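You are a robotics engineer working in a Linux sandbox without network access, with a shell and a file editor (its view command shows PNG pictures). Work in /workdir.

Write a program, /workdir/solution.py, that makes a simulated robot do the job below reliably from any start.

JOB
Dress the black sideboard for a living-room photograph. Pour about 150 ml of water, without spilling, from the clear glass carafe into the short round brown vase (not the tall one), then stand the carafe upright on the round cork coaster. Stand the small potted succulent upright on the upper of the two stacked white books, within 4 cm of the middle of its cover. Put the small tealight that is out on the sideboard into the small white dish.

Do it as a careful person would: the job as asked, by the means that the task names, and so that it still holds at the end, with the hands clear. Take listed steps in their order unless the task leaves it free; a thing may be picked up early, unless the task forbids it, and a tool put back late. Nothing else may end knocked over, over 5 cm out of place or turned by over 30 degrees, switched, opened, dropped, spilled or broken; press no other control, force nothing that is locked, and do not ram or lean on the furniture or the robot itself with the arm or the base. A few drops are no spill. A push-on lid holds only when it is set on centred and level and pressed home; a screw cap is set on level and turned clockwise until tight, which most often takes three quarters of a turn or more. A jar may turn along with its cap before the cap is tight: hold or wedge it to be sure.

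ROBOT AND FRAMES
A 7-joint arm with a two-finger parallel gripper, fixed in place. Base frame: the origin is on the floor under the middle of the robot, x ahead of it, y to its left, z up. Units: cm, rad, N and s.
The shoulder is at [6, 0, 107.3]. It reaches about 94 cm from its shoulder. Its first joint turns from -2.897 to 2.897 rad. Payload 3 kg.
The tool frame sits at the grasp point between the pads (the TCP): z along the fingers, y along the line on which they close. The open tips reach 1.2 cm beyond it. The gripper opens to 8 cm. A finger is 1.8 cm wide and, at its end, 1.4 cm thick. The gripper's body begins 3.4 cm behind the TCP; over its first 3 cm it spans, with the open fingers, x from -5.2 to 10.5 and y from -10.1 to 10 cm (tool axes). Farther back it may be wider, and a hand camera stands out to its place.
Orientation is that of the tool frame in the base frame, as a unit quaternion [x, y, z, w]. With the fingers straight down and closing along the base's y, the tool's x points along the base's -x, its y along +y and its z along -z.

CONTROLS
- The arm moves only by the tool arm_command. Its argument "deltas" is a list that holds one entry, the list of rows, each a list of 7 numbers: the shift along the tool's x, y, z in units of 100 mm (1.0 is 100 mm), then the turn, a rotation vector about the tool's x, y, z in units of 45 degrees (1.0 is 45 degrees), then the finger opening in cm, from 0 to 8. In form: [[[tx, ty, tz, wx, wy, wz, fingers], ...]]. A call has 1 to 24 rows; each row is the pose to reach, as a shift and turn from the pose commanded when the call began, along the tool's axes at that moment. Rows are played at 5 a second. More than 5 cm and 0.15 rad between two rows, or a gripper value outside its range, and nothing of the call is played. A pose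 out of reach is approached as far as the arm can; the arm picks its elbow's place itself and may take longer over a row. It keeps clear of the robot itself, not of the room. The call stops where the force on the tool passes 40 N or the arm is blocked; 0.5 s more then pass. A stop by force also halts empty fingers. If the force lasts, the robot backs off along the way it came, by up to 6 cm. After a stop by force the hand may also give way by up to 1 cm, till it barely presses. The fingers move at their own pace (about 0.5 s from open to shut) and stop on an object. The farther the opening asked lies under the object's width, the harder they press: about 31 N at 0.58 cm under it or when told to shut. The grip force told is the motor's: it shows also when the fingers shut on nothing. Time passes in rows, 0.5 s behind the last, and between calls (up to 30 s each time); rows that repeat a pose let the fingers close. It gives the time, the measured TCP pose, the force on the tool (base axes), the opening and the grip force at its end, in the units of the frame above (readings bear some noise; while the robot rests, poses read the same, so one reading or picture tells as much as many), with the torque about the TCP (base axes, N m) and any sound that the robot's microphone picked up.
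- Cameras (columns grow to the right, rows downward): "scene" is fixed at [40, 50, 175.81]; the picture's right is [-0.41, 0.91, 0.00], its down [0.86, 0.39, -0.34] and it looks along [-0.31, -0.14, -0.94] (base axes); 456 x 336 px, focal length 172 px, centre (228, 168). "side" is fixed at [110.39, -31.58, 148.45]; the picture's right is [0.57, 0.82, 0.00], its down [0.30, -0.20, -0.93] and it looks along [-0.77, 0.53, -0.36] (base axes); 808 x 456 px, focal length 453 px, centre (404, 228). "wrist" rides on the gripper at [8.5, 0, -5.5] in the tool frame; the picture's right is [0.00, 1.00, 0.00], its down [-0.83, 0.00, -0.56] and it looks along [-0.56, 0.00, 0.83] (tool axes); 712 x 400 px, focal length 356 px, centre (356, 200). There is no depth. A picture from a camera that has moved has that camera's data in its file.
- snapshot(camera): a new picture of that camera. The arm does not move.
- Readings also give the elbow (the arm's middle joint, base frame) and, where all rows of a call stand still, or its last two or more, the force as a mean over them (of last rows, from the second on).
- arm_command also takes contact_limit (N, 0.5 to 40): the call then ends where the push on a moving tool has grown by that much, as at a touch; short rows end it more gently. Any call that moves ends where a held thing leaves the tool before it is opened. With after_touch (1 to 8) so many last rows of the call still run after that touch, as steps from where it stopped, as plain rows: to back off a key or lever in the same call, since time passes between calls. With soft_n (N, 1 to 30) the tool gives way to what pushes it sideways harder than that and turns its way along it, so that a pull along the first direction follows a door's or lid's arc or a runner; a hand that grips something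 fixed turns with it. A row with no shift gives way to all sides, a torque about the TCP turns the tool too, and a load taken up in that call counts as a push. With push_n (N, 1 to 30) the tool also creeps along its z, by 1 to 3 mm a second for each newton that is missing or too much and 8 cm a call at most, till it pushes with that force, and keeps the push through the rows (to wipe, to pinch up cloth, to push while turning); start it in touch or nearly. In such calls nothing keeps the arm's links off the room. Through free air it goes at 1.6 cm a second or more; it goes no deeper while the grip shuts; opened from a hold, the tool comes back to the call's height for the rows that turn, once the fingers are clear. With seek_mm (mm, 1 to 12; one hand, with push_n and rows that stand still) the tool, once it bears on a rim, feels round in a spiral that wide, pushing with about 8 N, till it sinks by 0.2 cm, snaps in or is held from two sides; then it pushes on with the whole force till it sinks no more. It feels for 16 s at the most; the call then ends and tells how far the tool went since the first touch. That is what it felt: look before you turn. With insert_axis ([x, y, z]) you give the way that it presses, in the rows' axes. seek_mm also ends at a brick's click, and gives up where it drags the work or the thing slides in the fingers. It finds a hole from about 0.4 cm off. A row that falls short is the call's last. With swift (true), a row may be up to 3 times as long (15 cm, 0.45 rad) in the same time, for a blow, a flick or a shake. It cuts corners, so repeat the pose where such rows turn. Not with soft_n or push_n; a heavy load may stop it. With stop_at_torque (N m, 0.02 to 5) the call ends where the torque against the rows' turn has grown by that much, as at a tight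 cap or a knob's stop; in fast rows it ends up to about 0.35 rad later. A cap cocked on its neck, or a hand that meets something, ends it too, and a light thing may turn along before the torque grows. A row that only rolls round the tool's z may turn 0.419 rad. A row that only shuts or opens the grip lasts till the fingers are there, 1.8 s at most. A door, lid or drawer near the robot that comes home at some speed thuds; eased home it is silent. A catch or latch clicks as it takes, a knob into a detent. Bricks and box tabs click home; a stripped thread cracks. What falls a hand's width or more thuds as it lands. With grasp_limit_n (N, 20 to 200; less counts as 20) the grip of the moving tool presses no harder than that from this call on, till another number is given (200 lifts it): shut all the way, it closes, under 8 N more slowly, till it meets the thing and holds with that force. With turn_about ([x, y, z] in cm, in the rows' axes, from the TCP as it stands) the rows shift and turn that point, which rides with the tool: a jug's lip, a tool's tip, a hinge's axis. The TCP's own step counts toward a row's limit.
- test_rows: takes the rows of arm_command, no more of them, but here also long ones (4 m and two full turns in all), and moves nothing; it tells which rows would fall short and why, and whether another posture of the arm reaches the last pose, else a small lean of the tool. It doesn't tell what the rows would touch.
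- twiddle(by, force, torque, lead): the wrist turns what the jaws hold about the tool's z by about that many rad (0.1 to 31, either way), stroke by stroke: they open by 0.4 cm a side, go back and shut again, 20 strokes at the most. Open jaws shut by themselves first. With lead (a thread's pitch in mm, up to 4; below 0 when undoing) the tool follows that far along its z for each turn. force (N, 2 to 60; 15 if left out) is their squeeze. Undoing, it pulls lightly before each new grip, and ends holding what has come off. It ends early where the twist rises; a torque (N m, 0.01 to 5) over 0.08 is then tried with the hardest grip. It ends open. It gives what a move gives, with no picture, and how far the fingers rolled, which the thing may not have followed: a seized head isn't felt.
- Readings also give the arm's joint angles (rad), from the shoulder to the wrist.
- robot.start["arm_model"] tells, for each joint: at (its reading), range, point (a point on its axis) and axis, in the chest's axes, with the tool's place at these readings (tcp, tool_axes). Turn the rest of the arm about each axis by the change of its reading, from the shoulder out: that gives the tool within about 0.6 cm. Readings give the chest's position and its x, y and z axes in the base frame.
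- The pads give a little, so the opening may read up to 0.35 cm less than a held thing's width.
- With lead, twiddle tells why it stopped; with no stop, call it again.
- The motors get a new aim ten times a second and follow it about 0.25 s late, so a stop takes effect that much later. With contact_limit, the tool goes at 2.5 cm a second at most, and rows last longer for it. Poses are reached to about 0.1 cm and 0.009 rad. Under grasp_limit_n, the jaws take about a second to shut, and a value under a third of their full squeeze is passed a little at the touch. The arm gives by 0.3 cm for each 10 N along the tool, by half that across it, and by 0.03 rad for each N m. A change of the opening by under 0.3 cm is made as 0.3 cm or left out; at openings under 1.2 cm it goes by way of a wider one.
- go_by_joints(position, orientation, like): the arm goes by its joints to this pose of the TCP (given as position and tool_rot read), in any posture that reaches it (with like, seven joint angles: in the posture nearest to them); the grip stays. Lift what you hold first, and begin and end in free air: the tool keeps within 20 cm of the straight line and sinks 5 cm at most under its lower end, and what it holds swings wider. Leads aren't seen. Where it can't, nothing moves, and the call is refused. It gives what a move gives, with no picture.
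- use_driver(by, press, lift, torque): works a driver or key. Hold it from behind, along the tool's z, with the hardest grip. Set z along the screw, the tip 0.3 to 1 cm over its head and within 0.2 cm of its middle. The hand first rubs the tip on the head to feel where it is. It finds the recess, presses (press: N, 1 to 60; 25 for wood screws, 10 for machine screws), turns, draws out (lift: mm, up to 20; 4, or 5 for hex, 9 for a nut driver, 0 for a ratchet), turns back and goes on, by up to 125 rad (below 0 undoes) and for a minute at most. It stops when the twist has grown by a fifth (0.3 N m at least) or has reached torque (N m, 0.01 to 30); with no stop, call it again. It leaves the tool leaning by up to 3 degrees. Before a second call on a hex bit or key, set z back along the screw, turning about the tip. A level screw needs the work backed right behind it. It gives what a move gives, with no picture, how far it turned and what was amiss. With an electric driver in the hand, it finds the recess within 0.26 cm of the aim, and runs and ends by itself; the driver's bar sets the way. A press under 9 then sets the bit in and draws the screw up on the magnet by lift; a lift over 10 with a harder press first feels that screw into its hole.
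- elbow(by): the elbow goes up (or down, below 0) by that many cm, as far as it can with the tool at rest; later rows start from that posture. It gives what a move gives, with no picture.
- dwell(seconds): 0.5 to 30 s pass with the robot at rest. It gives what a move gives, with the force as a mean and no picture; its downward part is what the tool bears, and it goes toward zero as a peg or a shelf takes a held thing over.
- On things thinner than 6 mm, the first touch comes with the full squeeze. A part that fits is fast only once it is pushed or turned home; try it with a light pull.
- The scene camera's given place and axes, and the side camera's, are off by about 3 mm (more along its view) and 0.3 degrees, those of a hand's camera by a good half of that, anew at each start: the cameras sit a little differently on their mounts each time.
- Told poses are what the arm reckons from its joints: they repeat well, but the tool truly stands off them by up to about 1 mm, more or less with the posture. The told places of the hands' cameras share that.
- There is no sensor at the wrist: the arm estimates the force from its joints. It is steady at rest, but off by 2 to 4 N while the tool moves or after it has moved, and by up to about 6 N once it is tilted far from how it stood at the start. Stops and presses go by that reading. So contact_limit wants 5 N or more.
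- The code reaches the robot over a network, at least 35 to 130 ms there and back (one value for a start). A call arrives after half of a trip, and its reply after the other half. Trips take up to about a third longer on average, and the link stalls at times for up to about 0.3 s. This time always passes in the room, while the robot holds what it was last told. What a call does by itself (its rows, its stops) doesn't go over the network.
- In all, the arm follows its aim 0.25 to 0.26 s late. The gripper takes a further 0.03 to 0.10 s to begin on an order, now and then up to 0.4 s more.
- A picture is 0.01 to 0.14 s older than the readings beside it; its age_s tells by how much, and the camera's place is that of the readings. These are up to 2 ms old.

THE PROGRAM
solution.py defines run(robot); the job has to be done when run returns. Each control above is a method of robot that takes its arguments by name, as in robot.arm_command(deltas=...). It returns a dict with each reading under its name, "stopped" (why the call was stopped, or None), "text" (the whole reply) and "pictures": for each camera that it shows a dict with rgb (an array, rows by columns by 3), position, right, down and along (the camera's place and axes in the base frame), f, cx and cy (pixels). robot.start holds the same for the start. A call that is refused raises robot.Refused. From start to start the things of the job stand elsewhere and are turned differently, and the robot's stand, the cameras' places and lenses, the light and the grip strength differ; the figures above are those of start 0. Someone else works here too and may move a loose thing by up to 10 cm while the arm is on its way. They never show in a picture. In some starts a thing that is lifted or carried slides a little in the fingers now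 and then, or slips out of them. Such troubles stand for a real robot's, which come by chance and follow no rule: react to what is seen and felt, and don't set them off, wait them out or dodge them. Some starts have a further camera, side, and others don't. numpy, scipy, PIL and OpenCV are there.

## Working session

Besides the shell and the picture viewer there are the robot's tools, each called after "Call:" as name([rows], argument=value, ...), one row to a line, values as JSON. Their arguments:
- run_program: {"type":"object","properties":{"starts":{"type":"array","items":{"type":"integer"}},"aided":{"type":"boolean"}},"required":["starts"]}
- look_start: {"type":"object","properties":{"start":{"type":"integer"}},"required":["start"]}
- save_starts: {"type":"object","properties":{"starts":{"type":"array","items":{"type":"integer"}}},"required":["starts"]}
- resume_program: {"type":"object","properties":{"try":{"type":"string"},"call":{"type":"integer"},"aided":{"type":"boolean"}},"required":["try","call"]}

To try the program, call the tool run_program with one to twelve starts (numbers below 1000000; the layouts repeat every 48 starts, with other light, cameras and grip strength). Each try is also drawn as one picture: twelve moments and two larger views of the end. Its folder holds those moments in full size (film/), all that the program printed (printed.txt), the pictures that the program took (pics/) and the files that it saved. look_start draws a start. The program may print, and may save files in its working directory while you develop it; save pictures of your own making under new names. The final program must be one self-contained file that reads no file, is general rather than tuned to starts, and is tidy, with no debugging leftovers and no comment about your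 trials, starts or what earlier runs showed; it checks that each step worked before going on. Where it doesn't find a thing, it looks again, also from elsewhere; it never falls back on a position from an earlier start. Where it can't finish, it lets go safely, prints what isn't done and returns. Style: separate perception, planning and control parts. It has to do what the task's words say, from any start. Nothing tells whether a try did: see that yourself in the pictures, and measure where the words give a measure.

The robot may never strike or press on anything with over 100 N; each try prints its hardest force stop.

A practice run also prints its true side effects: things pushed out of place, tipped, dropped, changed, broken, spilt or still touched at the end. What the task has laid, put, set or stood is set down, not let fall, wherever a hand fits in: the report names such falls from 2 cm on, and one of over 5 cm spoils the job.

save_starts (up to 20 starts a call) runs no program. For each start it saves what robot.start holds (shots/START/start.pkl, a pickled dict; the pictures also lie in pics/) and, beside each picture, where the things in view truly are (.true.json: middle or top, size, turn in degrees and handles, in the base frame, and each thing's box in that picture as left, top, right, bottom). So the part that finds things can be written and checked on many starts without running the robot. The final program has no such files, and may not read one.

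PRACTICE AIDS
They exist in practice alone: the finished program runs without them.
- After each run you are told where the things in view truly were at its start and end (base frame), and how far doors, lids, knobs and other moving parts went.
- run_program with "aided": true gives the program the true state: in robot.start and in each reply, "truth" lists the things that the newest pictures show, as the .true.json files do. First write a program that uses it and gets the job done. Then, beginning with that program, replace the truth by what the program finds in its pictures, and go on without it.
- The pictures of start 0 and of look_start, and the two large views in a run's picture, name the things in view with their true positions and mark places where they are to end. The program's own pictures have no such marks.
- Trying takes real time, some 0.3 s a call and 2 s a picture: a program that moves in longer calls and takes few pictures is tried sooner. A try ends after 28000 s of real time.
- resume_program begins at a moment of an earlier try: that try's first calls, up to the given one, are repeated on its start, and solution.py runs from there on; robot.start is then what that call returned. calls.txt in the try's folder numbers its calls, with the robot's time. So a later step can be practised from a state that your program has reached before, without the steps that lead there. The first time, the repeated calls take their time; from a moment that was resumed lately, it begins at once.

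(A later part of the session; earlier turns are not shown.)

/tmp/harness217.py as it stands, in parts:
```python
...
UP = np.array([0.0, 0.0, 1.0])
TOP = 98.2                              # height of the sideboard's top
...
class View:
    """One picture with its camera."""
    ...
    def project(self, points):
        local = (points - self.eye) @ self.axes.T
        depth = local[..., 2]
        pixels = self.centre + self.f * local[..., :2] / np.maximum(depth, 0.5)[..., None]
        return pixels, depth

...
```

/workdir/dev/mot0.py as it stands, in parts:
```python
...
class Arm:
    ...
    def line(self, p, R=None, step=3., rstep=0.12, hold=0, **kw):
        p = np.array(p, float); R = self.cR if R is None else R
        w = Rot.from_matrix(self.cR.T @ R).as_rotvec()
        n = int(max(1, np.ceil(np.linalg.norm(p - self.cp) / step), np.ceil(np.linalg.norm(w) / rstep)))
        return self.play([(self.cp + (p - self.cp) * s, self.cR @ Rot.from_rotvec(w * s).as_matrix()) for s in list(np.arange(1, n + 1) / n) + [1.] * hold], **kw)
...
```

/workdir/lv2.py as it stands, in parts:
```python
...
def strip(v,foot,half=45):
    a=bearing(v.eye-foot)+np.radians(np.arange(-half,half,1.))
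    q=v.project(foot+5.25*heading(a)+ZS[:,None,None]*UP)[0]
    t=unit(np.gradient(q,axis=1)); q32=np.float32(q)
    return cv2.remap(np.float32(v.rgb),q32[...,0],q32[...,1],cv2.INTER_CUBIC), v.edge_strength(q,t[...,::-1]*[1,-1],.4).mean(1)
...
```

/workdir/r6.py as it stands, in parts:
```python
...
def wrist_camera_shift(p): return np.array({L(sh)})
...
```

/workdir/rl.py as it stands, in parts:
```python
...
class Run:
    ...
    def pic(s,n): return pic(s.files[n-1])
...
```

```bash
cd /workdir && md5sum solution.py v/final_v6.py && ls runs | tail -30 && sed -n 1,80p lv2.py
```

```text
7a7e12e51187ab327f27fdc2c8115a98  solution.py
7a7e12e51187ab327f27fdc2c8115a98  v/final_v6.py
036_start205
036_start206
036_start207
036_start208
036_start209
036_start210
036_start211
036_start212
036_start213
036_start214
036_start216
036_start217
037_start217
038_start162
038_start216
038_start217
039_start217
040_start217
041_start218
041_start219
041_start220
041_start223
041_start224
041_start225
041_start227
041_start228
041_start229
041_start230
041_start231
041_start232
# water band height before/after, all usable wrist views.  usage: lv2.py t100 | t36:x0,y0,x1,y1
from rl import *
from scipy.ndimage import gaussian_filter1d as G
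ZS=np.arange(-1.5,7.5,.02)
def strip(v,foot,half=45):
    a=bearing(v.eye-foot)+np.radians(np.arange(-half,half,1.))
    q=v.project(foot+5.25*heading(a)+ZS[:,None,None]*UP)[0]
    t=unit(np.gradient(q,axis=1)); q32=np.float32(q)
    return cv2.remap(np.float32(v.rgb),q32[...,0],q32[...,1],cv2.INTER_CUBIC), v.edge_strength(q,t[...,::-1]*[1,-1],.4).mean(1)
def peak(p,lo,hi):
    k=np.where((ZS>lo)&(ZS<hi),p,-9).argmax(); w=np.maximum(p-.6*p[k],0)*(abs(ZS-ZS[k])<.35); return (w@ZS/(w.sum()+1e-9)),p[k]
def measure(d,p0,p1,show=False):
    sh=wrist_camera_shift(pic(d+'/pics/000_wrist.png')); out=[[],[]]; ims=[]
    for f in sorted(glob.glob(d+'/pics/*_wrist.png')):
        v=View(pic(f),sh,8.)
        for k,foot in enumerate((np.r_[p0,TOP],np.r_[p1,TOP+.6])):
            el=np.degrees(np.arcsin(unit(v.eye-foot-3*UP)[2])); dist=np.linalg.norm(v.eye-foot)
            if el>61 or dist>80 or v.lookup(foot+np.vstack([ring(5.4,5),ring(5.4,0)]))[2].mean()<.9: continue
            F=Finder('carafe',[v],[]); t=F.refine(Thing('carafe',foot),.6,.15)
            if t.quality<.45: continue
            side=np.cross(UP,unit((v.eye-foot)*[1,1,0])); im,e=strip(v,foot+side*((t.foot-foot)@side))
            blue=im[...,2]-(0.55*im[...,0] if k else 0)
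            g=np.median(np.gradient(G(blue,3,axis=0),axis=0),1)
            (zb,gb),(zt,gt)=peak(g,-.6,1.6),peak(e,2.0,6.3)
            z2,g2=peak(g,zb+.5,zb+.95)
            if k and g2>.4*gb and z2>zb+.4: zb,gb=z2,g2
            if gt>.2 and gb>.4: out[k].append((zt-zb,zt,(np.cos(np.radians(el))/dist)**2))
            if show: print(' ',f[-13:],k,f'el{el:.0f} d{dist:.0f} q{t.quality:.2f} top {zt:.2f} ({gt:.2f}) bottom {zb:.2f} ({gb:.2f}) band {zt-zb:.2f}')
    res=[]
    for o in out:
        o=np.array(o)
        if not len(o): res.append((np.nan,np.nan,0)); continue
        s=o[np.argsort(o[:,0])]; med=s[np.searchsorted(np.cumsum(s[:,2]),s[:,2].sum()*.25),0]; o=o[abs(o[:,0]-med)<.25]
        res.append((np.average(o[:,0],weights=o[:,2]),np.average(o[:,1],weights=o[:,2]),len(o)))
    (b0,t0,n0),(b1,t1,n1)=res
    print(d[5:],f'band {b0:.2f} ({n0}) -> {b1:.2f} ({n1}) drop {b0-b1:.2f} = {86.6*(b0-b1):.0f} ml | top drop {t0-t1:.2f} = {86.6*(t0-t1):.0f} ml',flush=True)
if __name__=='__main__':
  for a in sys.argv[1:]:
    if ':' in a:
        d,p=a.split(':'); d=sorted(glob.glob(f'runs/*{d}'))[-1]; p=np.array(eval(p),float); p0,p1=p[:2],p[2:]
    else:
        r=Run(a); d=r.d; held=[n for n,e in enumerate(r.L,1) if e['grip'] and e['grip'][0]=='carafe']
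        p0,p1=r.true(held[0]-1,'carafe')[:2],r.true(len(r.L),'carafe')[:2]
    measure(d,p0,p1,bool(os.environ.get('V')))
```

```bash
cd /workdir && export OMP_NUM_THREADS=1 OPENBLAS_NUM_THREADS=1; python3 lv2.py 038_start217:43.2,-0.3,63.6,5.2 t216:58.3,27.9,63.4,45.2 t162:51.6,32.5,63.5,48.9 t218:32.0,29.6,53.1,48.6 t219:39.2,35.1,46.6,55.7 t220:25.9,37.8,46.7,47.8 t223:35.8,27.6,44.4,40.0 t224:50.0,13.3,68.1,13.3 t225:43.4,-13.1,68.3,-12.7 t227:46.2,-6.4,72.4,-7.8 t228:39.8,15.3,50.3,34.5 t229:50.0,12.3,70.6,3.5 t230:36.9,37.2,50.2,52.1 t231:35.1,34.1,47.2,57.7 t232:43.8,6.1,65.8,5.9
```

```text
038_start217 band 4.81 (3) -> 3.07 (8) drop 1.74 = 150 ml | top drop 0.97 = 84 ml
038_start216 band 3.59 (5) -> 1.82 (1) drop 1.77 = 154 ml | top drop 1.80 = 156 ml
038_start162 band 3.97 (5) -> 2.23 (7) drop 1.73 = 150 ml | top drop 1.46 = 126 ml
041_start218 band 4.01 (3) -> 2.21 (4) drop 1.79 = 155 ml | top drop 1.88 = 163 ml
041_start219 band 3.79 (4) -> 2.07 (8) drop 1.72 = 149 ml | top drop 1.45 = 126 ml
041_start220 band 4.14 (3) -> 2.24 (8) drop 1.90 = 165 ml | top drop 1.14 = 99 ml
041_start223 band 4.78 (2) -> 2.86 (9) drop 1.92 = 166 ml | top drop 1.64 = 142 ml
041_start224 band 4.73 (5) -> 3.05 (6) drop 1.68 = 145 ml | top drop 1.58 = 137 ml
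041_start225 band 4.20 (2) -> 2.38 (12) drop 1.82 = 157 ml | top drop 1.48 = 128 ml
041_start227 band 4.62 (3) -> 2.89 (4) drop 1.74 = 151 ml | top drop 1.68 = 146 ml
041_start228 band 4.23 (2) -> 2.50 (9) drop 1.73 = 149 ml | top drop 1.60 = 138 ml
041_start229 band 4.24 (4) -> 2.05 (9) drop 2.18 = 189 ml | top drop 1.62 = 140 ml
041_start230 band 3.85 (4) -> 2.10 (6) drop 1.75 = 151 ml | top drop 1.59 = 138 ml
041_start231 band 4.10 (5) -> 2.20 (3) drop 1.90 = 165 ml | top drop 1.44 = 125 ml
041_start232 band 4.06 (4) -> 2.29 (8) drop 1.77 = 153 ml | top drop 1.75 = 151 ml
```

```bash
cd /workdir && export OMP_NUM_THREADS=1 OPENBLAS_NUM_THREADS=1; V=1 python3 lv2.py t229:50.0,12.3,70.6,3.5; cat runs/041_start229/printed.txt; ls runs/041_start229 runs/041_start229/pics; echo; cat runs/041_start228/printed.txt
```

```text
  000_wrist.png 0 el59 d63 q0.60 top 5.17 (0.48) bottom 1.10 (2.19) band 4.07
  005_wrist.png 0 el60 d63 q0.57 top 4.86 (0.45) bottom 0.73 (1.82) band 4.13
  033_wrist.png 0 el50 d40 q0.59 top 4.21 (0.28) bottom -0.05 (2.50) band 4.26
  036_wrist.png 0 el50 d40 q0.61 top 4.23 (0.28) bottom -0.05 (2.56) band 4.28
  247_wrist.png 1 el54 d61 q0.61 top 1.88 (0.41) bottom -0.20 (0.85) band 2.08
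  249_wrist.png 1 el54 d61 q0.61 top 1.88 (0.37) bottom -0.29 (0.78) band 2.17
  251_wrist.png 1 el56 d61 q0.63 top 1.82 (0.22) bottom -0.51 (0.63) band 2.33
  284_wrist.png 1 el32 d63 q0.49 top 3.21 (0.47) bottom 1.16 (1.96) band 2.04
  286_wrist.png 1 el32 d63 q0.48 top 3.20 (0.46) bottom 1.16 (1.94) band 2.04
  288_wrist.png 1 el41 d56 q0.46 top 3.13 (0.52) bottom 1.11 (1.71) band 2.02
  321_wrist.png 1 el51 d43 q0.59 top 2.54 (0.42) bottom 0.50 (1.04) band 2.05
  324_wrist.png 1 el48 d44 q0.57 top 2.43 (0.36) bottom 0.38 (0.93) band 2.04
  337_wrist.png 1 el50 d70 q0.53 top 3.07 (0.49) bottom 1.03 (1.06) band 2.04
  339_wrist.png 1 el50 d70 q0.54 top 3.08 (0.49) bottom 1.05 (1.11) band 2.03
041_start229 band 4.24 (4) -> 2.05 (9) drop 2.18 = 189 ml | top drop 1.62 = 140 ml
Done, with about 150 ml poured.
runs/041_start229:
calls.txt
film
film.png
pics
printed.txt
solution.py

runs/041_start229/pics:
000_scene.json
000_scene.png
000_side.json
000_side.png
000_wrist.json
000_wrist.png
001_scene.json
001_scene.png
003_wrist.json
003_wrist.png
005_wrist.json
005_wrist.png
008_wrist.json
008_wrist.png
010_wrist.json
010_wrist.png
013_wrist.json
013_wrist.png
014_scene.json
014_scene.png
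016_wrist.json
016_wrist.png
017_scene.json
017_scene.png
019_wrist.json
019_wrist.png
020_scene.json
020_scene.png
022_wrist.json
022_wrist.png
023_scene.json
023_scene.png
024_wrist.json
024_wrist.png
027_wrist.json
027_wrist.png
028_scene.json
028_scene.png
030_wrist.json
030_wrist.png
031_scene.json
031_scene.png
033_wrist.json
033_wrist.png
034_scene.json
034_scene.png
036_wrist.json
036_wrist.png
037_scene.json
037_scene.png
039_wrist.json
039_wrist.png
040_scene.json
040_scene.png
042_wrist.json
042_wrist.png
048_wrist.json
048_wrist.png
049_scene.json
049_scene.png
051_wrist.json
051_wrist.png
052_scene.json
052_scene.png
054_wrist.json
054_wrist.png
055_scene.json
055_scene.png
058_wrist.json
058_wrist.png
059_scene.json
059_scene.png
061_wrist.json
061_wrist.png
065_wrist.json
065_wrist.png
067_wrist.json
067_wrist.png
072_wrist.json
072_wrist.png
074_wrist.json
074_wrist.png
078_wrist.json
078_wrist.png
081_wrist.json
081_wrist.png
085_wrist.json
085_wrist.png
087_wrist.json
087_wrist.png
092_wrist.json
092_wrist.png
094_wrist.json
094_wrist.png
099_wrist.json
099_wrist.png
101_wrist.json
101_wrist.png
106_wrist.json
106_wrist.png
108_wrist.json
108_wrist.png
112_wrist.json
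112_wrist.png
115_wrist.json
115_wrist.png
120_wrist.json
120_wrist.png
122_wrist.json
122_wrist.png
127_wrist.json
127_wrist.png
129_wrist.json
129_wrist.png
134_wrist.json
134_wrist.png
136_wrist.json
136_wrist.png
140_wrist.json
140_wrist.png
142_wrist.json
142_wrist.png
147_wrist.json
147_wrist.png
149_wrist.json
149_wrist.png
153_wrist.json
153_wrist.png
156_wrist.json
156_wrist.png
160_wrist.json
160_wrist.png
162_wrist.json
162_wrist.png
168_wrist.json
168_wrist.png
170_wrist.json
170_wrist.png
180_wrist.json
180_wrist.png
182_wrist.json
182_wrist.png
191_wrist.json
191_wrist.png
193_wrist.json
193_wrist.png
205_wrist.json
205_wrist.png
207_wrist.json
207_wrist.png
218_wrist.json
218_wrist.png
220_wrist.json
220_wrist.png
227_wrist.json
227_wrist.png
228_scene.json
228_scene.png
230_wrist.json
230_wrist.png
231_scene.json
231_scene.png
233_wrist.json
233_wrist.png
234_scene.json
234_scene.png
235_wrist.json
235_wrist.png
240_wrist.json
240_wrist.png
247_wrist.json
247_wrist.png
248_scene.json
248_scene.png
249_wrist.json
249_wrist.png
251_wrist.json
251_wrist.png
252_scene.json
252_scene.png
254_wrist.json
254_wrist.png
255_scene.json
255_scene.png
257_wrist.json
257_wrist.png
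258_scene.json
258_scene.png
260_wrist.json
260_wrist.png
261_scene.json
261_scene.png
263_wrist.json
263_wrist.png
264_scene.json
264_scene.png
266_wrist.json
266_wrist.png
267_scene.json
267_scene.png
271_wrist.json
271_wrist.png
272_scene.json
272_scene.png
274_wrist.json
274_wrist.png
275_scene.json
275_scene.png
284_wrist.json
284_wrist.png
285_scene.json
285_scene.png
286_wrist.json
286_wrist.png
288_wrist.json
288_wrist.png
289_scene.json
289_scene.png
291_wrist.json
291_wrist.png
292_scene.json
292_scene.png
294_wrist.json
294_wrist.png
295_scene.json
295_scene.png
297_wrist.json
297_wrist.png
298_scene.json
298_scene.png
300_wrist.json
300_wrist.png
301_scene.json
301_scene.png
305_wrist.json
305_wrist.png
306_scene.json
306_scene.png
308_wrist.json
308_wrist.png
309_scene.json
309_scene.png
311_wrist.json
311_wrist.png
312_scene.json
312_scene.png
313_wrist.json
313_wrist.png
321_wrist.json
321_wrist.png
322_scene.json
322_scene.png
324_wrist.json
324_wrist.png
325_scene.json
325_scene.png
327_wrist.json
327_wrist.png
328_scene.json
328_scene.png
330_wrist.json
330_wrist.png
331_scene.json
331_scene.png
332_wrist.json
332_wrist.png
334_wrist.json
334_wrist.png
335_scene.json
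335_scene.png
337_wrist.json
337_wrist.png
338_scene.json
338_scene.png
339_wrist.json
339_wrist.png
340_scene.json
340_scene.png

Setback: the carafe slid in the fingers.
Setback: the radio moved.
Done, with about 150 ml poured.
```

```bash
cd /workdir && ls runs/041_start228; cat rl.py | head -60
```

```text
calls.txt
film
film.png
pics
printed.txt
solution.py
import sys,time
from util import *
exec(''.join(open(f).read() for f in sorted(glob.glob('src/*.py'))))
np.set_printoptions(precision=2,suppress=True,linewidth=220)
N={'books':'travel guide','vase':'round vase','dish':'trinket dish'}
class Run:
    def __init__(s,d):
        s.d=d if '/' in d else sorted(glob.glob(f'runs/*{d}'))[-1]; s.L=pickle.load(open(s.d+'/log.pkl','rb'))
        s.files=[f for f in sorted(glob.glob(s.d+'/pics/*.png')) if '/000_' not in f]
        s.start=int(s.d.split('start')[1]); s.name=s.d[5:]
        s.kin=Kinematics(load(s.start%48 if s.start%48<36 else 0)[0])
        s.w0=pic(s.d+'/pics/000_wrist.png'); s.shift=wrist_camera_shift(s.w0)
    def pic(s,n): return pic(s.files[n-1])
    def scene(s,n):
        e=s.L[n-1];a=Arm.__new__(Arm);a.kinematics=s.kin;a.pose,a.joints,a.width=e['pose'],e['q'],e['w'];a.grip=e['grip'] and Grip(*e['grip'])
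        class R:
            def snapshot(_,camera): return {'pictures':{camera:s.pic(n)}}
        a.robot=R();sc=Scene.__new__(Scene);sc.arm=a;sc.camera_shift=s.shift;sc.shifts={'wrist':s.shift,'scene':np.zeros(3),'side':np.zeros(3),**e.get('shifts',{})}
        sc.board=e['board'] and Board(*e['board']);sc.things={k:Thing(k,*v) for k,v in e['things'].items()}
        return sc
    def view(s,n,**k): return s.scene(n).view(s.L[n-1]['cam'],**k)
    def true(s,n,name):
        t=s.L[n-1]['truth'].get(N.get(name,name)); return t and np.array(t['centre'])
def draw(v,things=(),scale=1,mask=True):
    im=np.ascontiguousarray(v.rgb[...,::-1]).copy()
    if mask: im[v.free==0]=(im[v.free==0]*0.75+[50,0,0]).astype(np.uint8)
    im=cv2.resize(im,None,fx=scale,fy=scale,interpolation=cv2.INTER_CUBIC)
    for t in things:
        if v.lookup(np.vstack(t.loops))[2].any():
            for u in v.project(v.outline(t)[0])[0]:
                if abs(u).max()<5000: cv2.circle(im,np.int32((u+.5)*scale).tolist(),1,(0,0,255),-1)
    return im
if __name__=='__main__':
    ims=[]
    for a in sys.argv[3:]:
        if not a.isdigit(): r=Run(a);continue
        n=int(a);v=r.view(n);im=draw(v,r.scene(n).standing if os.environ.get('O') else (),1 if v.on_wrist or v.f>300 else 400/336,bool(os.environ.get('O')))
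        cv2.putText(im,f'{r.start}:{n}',(5,25),0,.8,(0,255,0),2);ims.append(im)
    montage(ims,int(sys.argv[1]),'v/a.jpg',float(sys.argv[2]))
```

```bash
cd /workdir && export OMP_NUM_THREADS=1 OPENBLAS_NUM_THREADS=1; cat > chk229.py <<'E'
from lv2 import *
d='runs/041_start229'; sh=wrist_camera_shift(pic(d+'/pics/000_wrist.png')); ims=[]; st=[]
for n,foot in ((33,np.r_[50.0,12.3,TOP]),(321,np.r_[70.6,3.5,TOP+.6]),(324,np.r_[70.6,3.5,TOP+.6]),(284,np.r_[70.6,3.5,TOP+.6])):
    v=View(pic(f'{d}/pics/{n:03d}_wrist.png'),sh,8.)
    c=v.project(foot+3*UP)[0]; h=int(v.f*11/np.linalg.norm(v.eye-foot))
    M=np.float32([[220/h,0,220-220/h*c[0]],[0,220/h,220-220/h*c[1]]])
    im=cv2.warpAffine(np.ascontiguousarray(v.rgb[...,::-1]),M,(440,440),flags=cv2.INTER_CUBIC)
    cv2.putText(im,str(n),(5,25),0,.8,(0,255,0),2)
    s,e=strip(v,foot); s=cv2.resize(np.uint8(np.clip(s[::-1,:,::-1]*1.6,0,255)),(440,450))
    for z in range(-1,8):
        y=int(450-(z+1.5)*50); cv2.line(s,(0,y),(20,y),(0,255,0),1); cv2.putText(s,str(z),(22,y+4),0,.45,(0,255,0),1)
    ims.append(np.vstack([im,s]))
cv2.imwrite('v/c229.png',np.hstack(ims))
E
python3 chk229.py
```

```text
(no output)
```

View /workdir/v/c229.png

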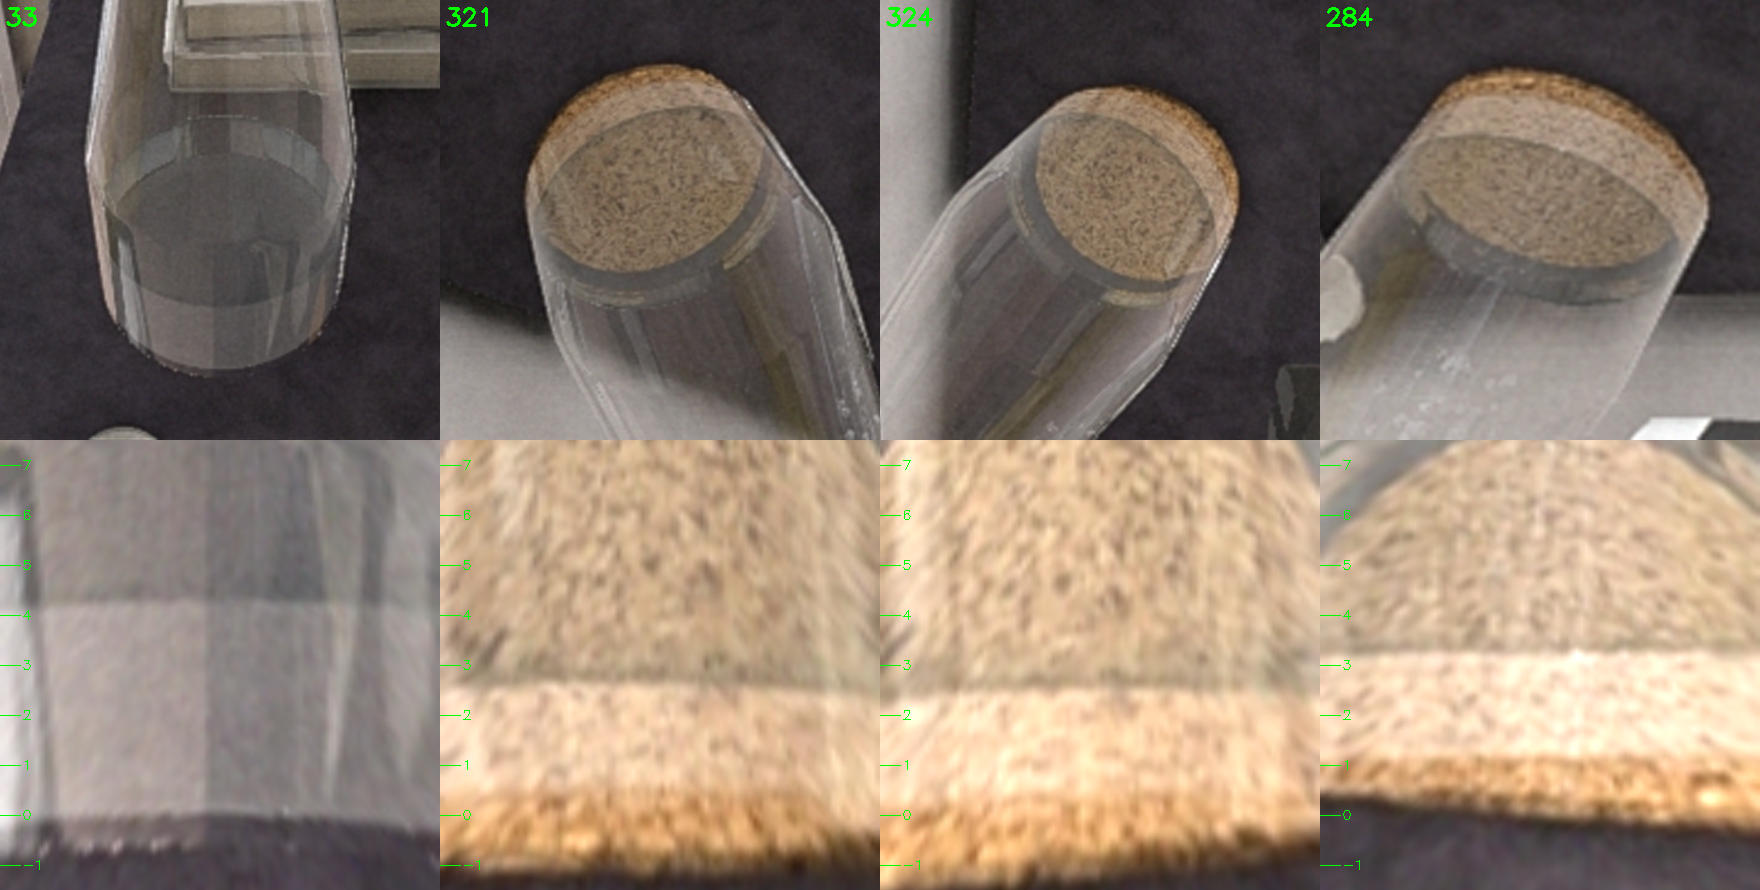

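```bash
cd /workdir && ls; ls src; wc -l src/*; cat build.sh; grep -n "^class \|^def \|    def " solution.py | sed -n 1,220p
```

```text
build.sh
chk229.py
dev
e1.py
ed.py
fl.py
fl2.py
g2.py
g3.py
g4.py
g5.py
g6.py
g7.py
g8.py
gfit.py
inhand.py
level.py
lv.py
lv2.py
lv2b.py
mont.py
o1.txt
o2.txt
on.pkl
on.py
on2.py
pics
r1.pkl
r1.py
r2.pkl
r2.py
r3.py
r4.py
r5.py
r6.py
rl.py
runs
sa.py
sb.py
sc.pkl
sc.py
sg.pkl
sg.py
shots
solution.py
src
src_bak1
src_bak2
src_bak3
src_bak4
src_bak5
src_bak6
src_bak7
src_bak8
start0
summ.py
t1.py
t10.py
t11.py
t12.py
t13.py
t14.py
t15.py
t16.py
t17.py
t18.py
t19.py
t2.py
t20.py
t21.py
t22.py
t23.py
t24.py
t25.py
t26.py
t27.py
t28.py
t29.py
t3.py
t30.py
t31.py
t32.py
t33.py
t34.py
t35.py
t36.py
t4.py
t5.py
t6.py
t7.py
t8.py
t9.py
tl.py
tp.py
tplan.py
tv.pkl
tw.py
tw2.py
util.py
v
w12.pkl
w36.pkl
a_head.py
b_perc.py
c_plan.py
d_ctrl.py
  201 src/a_head.py
  500 src/b_perc.py
  523 src/c_plan.py
  595 src/d_ctrl.py
 1819 total
#!/bin/bash
# build.sh final | dry | wet [trust]
cd /workdir
cat src/*.py > solution.py
if [ "$1" != final ]; then
  cat dev/hooks.py >> solution.py
  echo "_DRY, _TRUST = $([ "$1" = dry ] && echo True || echo False), $([ "$2" = trust ] && echo True || echo False)" >> solution.py
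fi
python3 -c "import solution" && wc -l solution.py
28:def unit(v):
33:def heading(angle):
37:def bearing(v):
41:def wrap(angle, period=2 * np.pi):
45:def turn(rotvec):
49:def rotvec_of(matrix):
53:def tool_frame(yaw, pitch, roll=0.0):
60:def ring(radius, z, n=48):
64:def rectangle(half_x, half_y, z, per_side=1):
69:def grid(half_x, half_y, step):
76:class Shape:
91:    def height(self):
95:    def radius(self):
99:    def reach(self):
103:def round_shape(profile, colour, inside, outside, **details):
104:    def spots(rings):
110:def square_shape(half_x, half_y, z0, z1, colour, **details):
116:def panel(x0, x1, y, z0, z1):
143:class Thing:
150:    def shape(self):
154:    def seat(self):
157:    def place(self, points):
161:    def loops(self):
164:    def distance(self, points):
181:def box_distance(local, half_x, half_y, top, bottom=-np.inf):
189:class Board:
194:    def place(self, points):
197:    def local(self, points):
200:    def holds(self, points, margin=0.0):
228:class View:
231:    def __init__(self, picture, shift=np.zeros(3), opening=None):
245:    def project(self, points):
251:    def cover(self, points):
257:    def cover_balls(self, centres, radii):
264:    def lookup(self, points, hidden_from=None):
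276:    def depth_map(self, things):
290:    def log(self):
293:    def balance(self, board):
303:    def membership(self, colour):
312:    def gradient_products(self):
317:    def edge_strength(self, pixels, normals, half_at=0.15):
326:    def edge_field(self, blur):
332:    def trace(self, polygon, spacing=0.7):
341:    def outline(self, thing):
369:def wrist_camera_shift(picture):
389:def find_board(views):
406:    def darkness_at(points, shifts, yaw):
410:    def best(yaws, shifts_for, band):
426:def sharpen_board(board, views):
441:class Finder:
444:    def __init__(self, name, views, others):
450:    def colour_score(self, feet, yaw):
462:    def edge_score(self, thing, shifts, wrist_only):
473:    def visibility(self, thing):
482:    def colouring(self, fit):
485:    def merit(self, fit):
488:    def convincing(self, fit):
491:    def refine(self, thing, span, step, wrist_only=False):
501:    def polish(self, rough):
505:    def search(self, feet, yaws=(0.0,), guesses=()):
523:def find_anywhere(name, views, board, others):
531:def seated(name, feet, others):
539:def find_near(thing, views, board, others, radius=12):
548:def find_moved(thing, views, board, others):
565:def mouth_in_view(vase, view):
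573:def stream_in_view(rim, first, second):
584:def align_with_leaves(succulent, views):
603:def likely_slides(held):
612:def rim_slide(view, position, frame, grip, guesses, expected, random):
616:    def score(slides, edges):
637:class PourGauge:
647:    def __init__(self, time, degrees, random):
656:    def per_degree(self):
660:    def outflow(self, seconds):
663:    def advance(self, time):
668:    def weights(self, sharpness=1.0):
672:    def weighed(self, time, newtons):
681:    def watched(self, running):
686:    def tilted(self, time, degrees):
695:    def poured(self, seconds_ahead=0.0):
699:    def settled(self):
730:class Kinematics:
733:    def __init__(self, start):
743:    def chain(self, joints):
755:    def solve(self, positions, frames, seeds, rounds=50):
770:    def postures(self, positions, frames, count, random):
781:    def track(self, joints, positions, frames):
793:    def margin(self, joints):
796:    def balls(self, joints):
807:def overlook(kinematics, direction):
814:def carried(balls, positions, frames):
819:def finger_balls(opening):
825:class Room:
831:    def without(self, *names):
834:    def clearance(self, centres, radii, top=True, wall_slack=0.0):
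848:    def arm_clearance(self, kinematics, joints):
857:def own_clearance(centres, radii):
866:def attitude(keys):
874:def shifted(key, shift):
879:class Grip:
887:    def poses(self, keys):
891:    def key_at(self, position, frame):
896:    def backed_off(self, key, back, up=0.0):
899:    def raised(self, key, rise):
905:    def slid(self, slide):
911:    def in_tool(self, points):
915:    def load(self):
928:def grips_for(thing):
930:    def grip(height, pitch, roll, behind, opening=OPEN):
944:def pour_key(vase, yaw, side, tilt, back=0.0, up=0.0):
954:def pour_stations(vase, yaw, side):
960:def tilt_step(degrees, per_degree, poured, left):
966:def spread(corners, counts):
971:def legs(positions, frames, speed):
986:class Route:
996:def grouped(routes):
1004:def tightness(gaps):
1008:class Planner:
1011:    def __init__(self, kinematics, room, random):
1014:    def hand_gap(self, grip, keys, loaded=True, support=None):
1025:    def extend(self, options, keep, support=None, empty_steps=0):
1050:    def handle(self, thing, joints, rest):
1058:    def take(self, thing, grip, yaws, joints, cost):
1074:    def swing(self, grip, start, end, height, inward):
1084:    def swings(self, grip, start, end, support=None, keep=3):
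1096:    def yaw_from_radial(self, key):
1099:    def turned(self, start, foot, change):
1104:    def pour(self, routes, vase):
1126:    def put(self, routes, spot, support, leeway=0.0):
1146:    def put_anywhere(self, route):
1156:    def viewpoints(self, target, joints, name):
1172:    def reachable(self, positions, frames, joints):
1184:    def free_gap(self, joints):
1190:    def travel(self, start, goal):
1216:    def detour(self, start, goal):
1238:class Errand:
1246:    def support(self):
1253:class Setback(Exception):
1257:class Dropped(Setback):
1261:class Arm:
1264:    def __init__(self, robot):
1271:    def key(self):
1275:    def load_loops(self):
1279:    def read(self, reply):
1284:    def call(self, control, **arguments):
1292:    def go(self, posture):
1304:    def is_at(self, posture):
1309:    def play(self, positions, frames, **options):
1320:    def legs(self, grip, keys, speed):
1324:    def follow(self, grip, keys, speed, at_stops=None):
1331:    def feel(self, grip, key, speed):
1338:    def fingers(self, opening, **options):
1342:    def wait(self, seconds):
1345:    def weigh(self):
1350:    def let_go(self):
1356:    def shift(self, by, speed):
1359:    def draw_back(self):
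1365:class Scene:
1368:    def __init__(self, arm):
1376:    def standing(self):
1379:    def view(self, camera):
1398:    def views(self):
1401:    def record(self, name, found, views):
1410:    def search(self, name, views):
1414:    def shown_whole(self, name, views):
1419:    def locate(self, guess, view, radius=12):
1423:    def watch(self, views, but=None):
1434:    def confirm(self, planned, views):
1442:    def drift(self, name, view):
1450:    def in_place(self, errand):
1456:class Dresser:
1459:    def __init__(self, robot):
1467:    def planner(self, headroom=0.0):
1471:    def here(self):
1476:    def travel(self, planner, goal):
1488:    def survey(self):
1509:    def look_at(self, point, name):
1515:    def seek(self, name):
1531:    def take(self, errand):
1541:        def aim():
1553:    def neck_offset(self, key):
1559:    def aim_at_neck(self, key):
1566:    def close_on(self, grip, key, squeeze):
1586:    def look_past_load(self):
1595:    def fit_to_pour(self):
1599:    def carry(self, way, look):
1601:        def check():
1608:    def put(self, way, end, support):
1622:    def let_go(self):
1628:    def release(self):
1644:    def centre_on_waist(self, waist):
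1659:    def pour(self, way, yaw, side):
1663:        def check_grip():
1667:        def look():
1672:        def look_at_mouth():
1690:    def measure_out(self, key_for, look):
1717:    def wants_water(self, errand):
1720:    def done(self, errand):
1723:    def needs(self, errand):
1726:    def onward(self, planner, routes, errand):
1732:    def go_on_with_load(self, errand):
1743:    def set_aside(self):
1749:    def advance(self, errand):
1763:    def attempt(self, step, *arguments):
1778:    def run_errand(self, errand):
1786:    def lower_and_release(self):
1792:    def stand_back(self):
1798:    def dress(self):
1808:    def shortcomings(self):
1814:def run(robot):
```

```bash
cd /workdir && sed -n 1,27p solution.py; sed -n 118,142p solution.py; sed -n 203,227p solution.py; sed -n 563,729p solution.py
```

```text
"""Dress the sideboard: water the round vase, then place the carafe, the succulent and the tealight.

The file has four parts: geometry and known shapes, perception (pictures to places),
planning (places to collision-free paths) and control (paths to robot calls, with checks).
Units are cm, rad, N and s, in the robot's base frame unless said otherwise.
"""
from contextlib import suppress
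from dataclasses import dataclass, field, replace
from functools import cached_property

import cv2
import numpy as np
from scipy.ndimage import map_coordinates
from scipy.spatial.transform import Rotation, Slerp

# ======================================================================================
# Geometry and known shapes
# ======================================================================================

UP = np.array([0.0, 0.0, 1.0])
TOP = 98.2                              # height of the sideboard's top
BOARD_HALF = np.array([76.5, 20.8])     # half its length and depth
OPEN = 8.0                              # widest finger opening
CAMERA_AT = np.array([8.57, 0.0, -5.4])  # wrist camera, in the tool frame
CAMERA_TILT = np.radians(34.2)




SHAPES = {
    "radio": square_shape(12.8, 4.0, 0.8, 15.3, "cream",
                          boxes=((0, 0, 13, 4.3, 15.8), (0, 1, 10, 2, 19.2), (7.7, -5, 3.8, 0.9, 6.7, 3.9)),
                          panels=(panel(-11.1, 2.0, -4.3, 2.8, 13.6), panel(4.2, 10.7, -4.3, 10.0, 12.9))),
    "books": square_shape(11.0, 8.6, 3.0, 6.0, "white", seat=6.0,
                          boxes=((0, 0, 11.2, 8.8, 6.0), (0, 0, 12.7, 9.8, 3.0))),
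    "succulent": round_shape([(0, 3.2), (0.6, 3.55), (3, 4.0), (5.3, 4.2), (6.5, 4.1), (8.2, 3.1), (10.5, 1.2)],
                             "leaf", [(8.0, 2.6), (9.0, 1.3)], [(8.0, 5.5)], rim=False, brim=(3.9, 6.6),
                             edges_needed=(0.45, 0.26)),
    "vase": round_shape([(0, 6.2), (1.3, 7.2), (2.5, 7.8), (8.4, 7.85), (10, 7.4), (14.3, 4), (15.7, 3.5), (17.1, 3.8)],
                        "brown", [(4, 6.5), (8, 6.5), (7, 3), (13, 3.5)], [(6, 11)], edges_needed=(0.3, 0.3)),
    "tall vase": round_shape([(0, 4.3), (2.5, 6.0), (13, 6.0), (15, 5.5), (21.3, 2.7), (24, 2.85)],
                             "dark brown", [(3, 4.5), (8, 4.5), (13, 4.5), (20, 2)], [(6, 9)]),
    "carafe": round_shape([(0.6, 5.4), (8.2, 5.5), (19.6, 3.3), (22, 3.5), (25.2, 4.05)],
                          "glass", [(2, 4.2), (5, 4.5), (10, 4), (16, 2.8)], [(1, 8)], edges_needed=(0.3, 0.3)),
    "dish": round_shape([(0, 3.2), (2.4, 5.5)], "white", [(2.3, 4.6), (2, 2.5)], [(2.0, 7.2)], seat=0.8),
    "coaster": round_shape([(0, 5.0), (0.6, 5.0)], "cork", [(0.6, 4.1), (0.6, 2)], [(0.6, 6.3)], seat=0.6),
    "tealight": round_shape([(1.3, 1.9), (1.6, 1.9)], "white", [(1.5, 1.1)], [(1.5, 3.2)]),
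}
GOES_ON = {"carafe": "coaster", "succulent": "books", "tealight": "dish"}


@dataclass(frozen=True, eq=False)

# ======================================================================================
# Perception
# ======================================================================================

# Shades of each colour: ranges of log brightness, log red/green and log green/blue, relative to the sideboard's top.
COLOURS = {
    "white": [((1.05, 2.6), (-0.15, -0.01), (-0.02, 0.17))],
    "cream": [((0.95, 2.2), (-0.09, 0.02), (0.21, 0.40))],
    "leaf": [((-0.5, 1.3), (-0.60, -0.24), (0.12, 0.40))],
    "cork": [((0.55, 1.5), (0.11, 0.30), (0.34, 0.70))],
    "brown": [((-0.1, 0.8), (0.01, 0.16), (0.20, 0.60))],
    "dark brown": [((-1.3, -0.15), (0.09, 0.45), (0.0, 0.55)), ((-0.2, 0.35), (-0.025, 0.12), (0.10, 0.20))],
    "glass": [((0.45, 0.95), (-0.10, 0.00), (0.04, 0.15))],
}
COLOUR_SOFTNESS = (0.15, 0.03, 0.035)
# The left finger in the wrist picture, fully open: its outline and the border of its dark pad.
FINGER_OUTLINE = np.array([(30, 400), (112, 340), (148, 289), (222, 291), (230, 335), (214, 400)], float)
PAD_BORDERS = (((171.0, 302.0), (146.0, 348.0)), ((151.0, 353.0), (169.5, 388.0)))
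PAD_DEPTH = 8.5
RIM = np.array([ring(3.97, 0.05), ring(4.1, -0.05)])  # inner and outer edge of the carafe's mouth
# The succulent's outer leaves: degrees from a narrow side of the rosette, and length.
OUTER_LEAVES = ((6, 4.15), (58, 4.5), (91, 3.95), (143, 4.35), (195, 4.7), (228, 4.05), (280, 4.45), (313, 3.85))




def mouth_in_view(vase, view):
    """Whether a close picture shows the rim of the vase's mouth where it is expected."""
    points, normals = view.trace(vase.loops[-1], 0.25)
    moved = points + grid(1.0, 1.0, 0.05)[:, None]
    seen = view.lookup(moved)[2]
    return ((view.edge_strength(view.project(moved)[0], normals) * seen).sum(1) / (seen.sum(1) + 8)).max() > 0.33


def stream_in_view(rim, first, second):
    """Whether water runs over the carafe's rim: between two views at rest, its lowest point flickers, not its top."""
    change = cv2.GaussianBlur(np.sqrt(first.rgb.mean(2) + 6) - np.sqrt(second.rgb.mean(2) + 6), (0, 0), 1.5)
    change = np.abs(change - cv2.GaussianBlur(change, (0, 0), 8))
    rows, cols = np.nonzero(change > max(0.25, 7 * np.median(change)))
    pixels, depths = first.project(rim[np.argsort(rim[:, 2])[[0, -1]]])
    low, high = (np.sum(np.hypot(cols - col, rows - row) < radius) / (np.pi * radius ** 2)
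                 for (col, row), radius in zip(pixels, 1.5 * first.f / depths))
    return low > 0.03 + 2 * high


def align_with_leaves(succulent, views):
    """The succulent with its yaw across a narrow side of the rosette, judged by the outline of its leaves."""
    degrees, radii = np.arange(360), np.arange(3.45, 4.7, 0.08)[:, None]
    pattern = np.max([length - 0.055 * np.abs(wrap(degrees - angle, 360)) for angle, length in OUTER_LEAVES], 0) > radii
    pattern = pattern - pattern.mean(1, keepdims=True)
    points = succulent.foot + radii[..., None] * heading(np.radians(degrees)) + 7.2 * UP
    score = np.zeros(360)
    for view in views:
        row, col, seen = view.lookup(points)
        red, green, _ = np.moveaxis(view.log[row, col] - view.reference, -1, 0)
        leaf = np.clip((green - red - 0.15) / 0.15, 0, 1)
        leaf = (leaf - (leaf * seen).sum(1, keepdims=True) / (seen.sum(1, keepdims=True) + 1)) * seen
        spectrum = (np.fft.rfft(leaf) * np.fft.rfft(pattern).conj()).sum(0)
        spectrum[:3] = 0
        sight = view.eye - succulent.foot
        score += np.fft.irfft(spectrum) * unit(sight)[2] ** 4 * view.f / np.linalg.norm(sight)
    return replace(succulent, yaw=np.radians(score.argmax()))


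def likely_slides(held):
    """Shifts and turns that the carafe's rim may have while its neck is between shut fingers, or while it stands."""
    if not held:
        return np.mgrid[-1.2:1.3:0.2, -0.9:1:0.15, -0.3:0.5:0.15, -0.08:0.1:0.04, -0.04:0.05:0.04, 0:1].reshape(6, -1).T
    slides = np.mgrid[-1:1.6:0.25, -0.2:0.3:0.2, -4.25:0.6:0.25, -0.12:0.13:0.06, -0.12:0.13:0.06, 0:1].reshape(6, -1).T
    slides[:, 1] -= slides[:, 3] * (slides[:, 2] + 4.5)  # it leans sideways about the pads
    return slides


def rim_slide(view, position, frame, grip, guesses, expected, random):
    """The shift and turn of the carafe's rim, in its own axes, from where a grip at a pose would have it; or None."""
    middle = position + frame @ grip.in_tool(SHAPES["carafe"].height * UP)

    def score(slides, edges):
        flat = slides.reshape(-1, 6)
        points = RIM @ turn(-flat[:, 3:])[:, None] + flat[:, None, None, :3]
        pixels = view.project(middle + points @ (grip.frame @ frame.T))[0] @ [1, 1j]
        tangents = np.roll(pixels, 1, 2) - np.roll(pixels, -1, 2)
        row, col = np.rint(pixels.imag).astype(int), np.rint(pixels.real).astype(int)
        within, lengths = (row >= 0) & (col >= 0) & (row < edges.shape[0]) & (col < edges.shape[1]), np.abs(tangents)
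        along = (edges[row * within, col * within] * tangents.conj() ** 2).real / lengths
        return ((along * within).sum((1, 2)) / (lengths * (0.7 * within + 0.3)).sum((1, 2))).reshape(slides.shape[:-1])

    slides = guesses[np.argsort(-score(guesses, view.edge_field(6)))]
    for chains, blur in ((100, 5), (60, 3), (30, 1.8), (10, 1.0)):
        slides, edges = np.vstack([expected, expected, slides])[:chains], view.edge_field(blur)
        for _ in range(6):
            tries = slides + 0.014 * blur * random.normal(0, [1, 0.6, 1, 0.25, 0.25, 0], (900 // chains, chains, 6))
            tries[0] = slides
            scores = score(tries, edges)
            slides = tries[scores.argmax(0), np.arange(chains)][np.argsort(-scores.max(0))]
    return slides[0] if scores.max() > 0.28 else None


class PourGauge:
    """Estimates the water poured, by weighting many guesses.

    The arm's force reading has a bias that drifts and that changes with each move, so it shows only the flow while
    the arm rests. The camera tells when the flow sets in, and a model of the flow over the lip bridges the moves.
    """
    COUNT = 40000
    RATE = 0.3   # the flow over the lip, as a share of the excess per second
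    NOISE = 1.5  # typical change of the reading from one weighing to the next, in ml

    def __init__(self, time, degrees, random):
        self.time, self.degrees, self.random = time, degrees, random
        self.excess = random.uniform(-950, 0, self.COUNT)  # ml above what the tilted carafe can hold
        self.size = random.normal(1, 0.03, self.COUNT)
        self.rate = self.RATE * random.lognormal(0, 0.1, self.COUNT)
        self.total, self.misfit = np.zeros((2, self.COUNT))
        self.force, self.samples = np.zeros(3), 0

    @property
    def per_degree(self):
        """How many ml less the carafe holds if it is tilted one degree farther."""
        return 30.0 - 1.3 * (self.degrees - 87)

    def outflow(self, seconds):
        return np.maximum(self.excess, 0) * (1 - np.exp(-self.rate * seconds))

    def advance(self, time):
        out = self.outflow(max(time - self.time, 0))
        self.time, self.total, self.excess = time, self.total + out, self.excess - out
        return out

    def weights(self, sharpness=1.0):
        weights = np.exp(sharpness * (self.misfit.min() - self.misfit))
        return weights / weights.sum()

    def weighed(self, time, newtons):
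        """Take in a force reading. Water changes it only upward, so a sideways change tells of a jump in the bias."""
        out, force = self.advance(time), np.asarray(newtons) / 0.00981
        if self.samples:
            change = force - self.force
            noise = max(self.NOISE, 0.4 * np.linalg.norm(change[:2]))
            self.misfit += 2 * np.log1p(((change[2] - out) / noise) ** 2 / 3)
        self.force, self.samples = force, self.samples + 1

    def watched(self, running):
        """Take in whether the camera shows a stream; it may be wrong either way."""
        chance = np.interp(self.excess, [-3, 3], [0.03, 0.88])
        self.misfit -= np.log(chance if running else 1 - chance)

    def tilted(self, time, degrees):
        """Take in a move. Some unlikely guesses are kept, since what looked like a flow may prove to be drift."""
        self.advance(time)
        pick = self.random.choice(self.COUNT, self.COUNT, p=self.weights(0.5))
        self.size, self.rate, self.total = self.size[pick], self.rate[pick], self.total[pick]
        sag = np.minimum(1.5 * self.random.standard_t(2, self.COUNT), 20)  # the carafe may give in the fingers
        self.excess = self.excess[pick] + (degrees - self.degrees) * self.per_degree * self.size + sag
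        self.misfit, self.degrees, self.samples = 0.5 * self.misfit[pick], degrees, 0

    def poured(self, seconds_ahead=0.0):
        """Millilitres poured by now, or by some time later if the tilt stays."""
        return self.weights() @ (self.total + self.outflow(seconds_ahead))

    def settled(self):
        """Whether the flow has surely died down since the last move."""
        return self.samples > 2 and self.weights() @ (self.excess > 4) < 0.02


# ======================================================================================
# Planning
# ======================================================================================

# Balls round the gripper's body, its camera and the last link: centre in the tool frame, and radius.
HAND_BALLS = np.array(
    [(0, y, -8.0, 3.0) for y in np.linspace(-7.4, 7.4, 6)]
    + [(0, y, -5.3, 2.2) for y in np.linspace(-8.2, 8.2, 6)]
    + [(a * x, b * y, z, radius) for a in (-1, 1) for b in (-1, 1)
       for x, y, z, radius in ((1.9, 9.2, -9.5, 1.2), (1.1, 9.2, -4.6, 1.2), (1.8, 7.0, -12.3, 2.1))]
    + [(-4.2, y, z, 1.4) for y in (-1.2, 1.2) for z in (-5.6, -7.2)]
    + [(9.2, -0.9, -6.6, 1.9), (9.2, 0.9, -6.6, 1.9), (5.5, 0, -8.3, 1.5)]
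    + [(0, 0, z, 4.7) for z in (-12.5, -15.5, -19, -22, -25)])
ARM_RADII = np.array([8.0, 8.0, 8.5, 8.5, 7.5, 7.5, 5.5, 5.2, 5.1, 5.2, 5.3])
POSTS = (((6, 0), 9.0, 116.0), ((-16, 17), 4.0, 150.0))  # the robot's base and mast: axis, radius, top
HEAD, HEAD_RADIUS = np.array([-14.0, 17.0, 155.0]), 11.0
WALLS = BOARD_HALF + [10.5, 0.3]  # from the middle of the sideboard, along and across it
FAR = 12.0               # a clearance beyond which nothing matters
STRAIGHT_ELBOW = 0.5     # reading of the fourth joint at full stretch
TURN_RADIUS = 32.0       # a turn of one radian takes as long as a shift by this much

HELD_WIDTHS = {"carafe": (6.3, 7.4), "succulent": (7.4, 7.87), "tealight": (3.2, 4.1)}  # openings of a sound grip
LOOK_TILT, READY_TILT, LAST_TILT = np.radians([58, 70, 102])
SURVEY_BEARINGS = np.radians([-40, 3, 47, 90])
```

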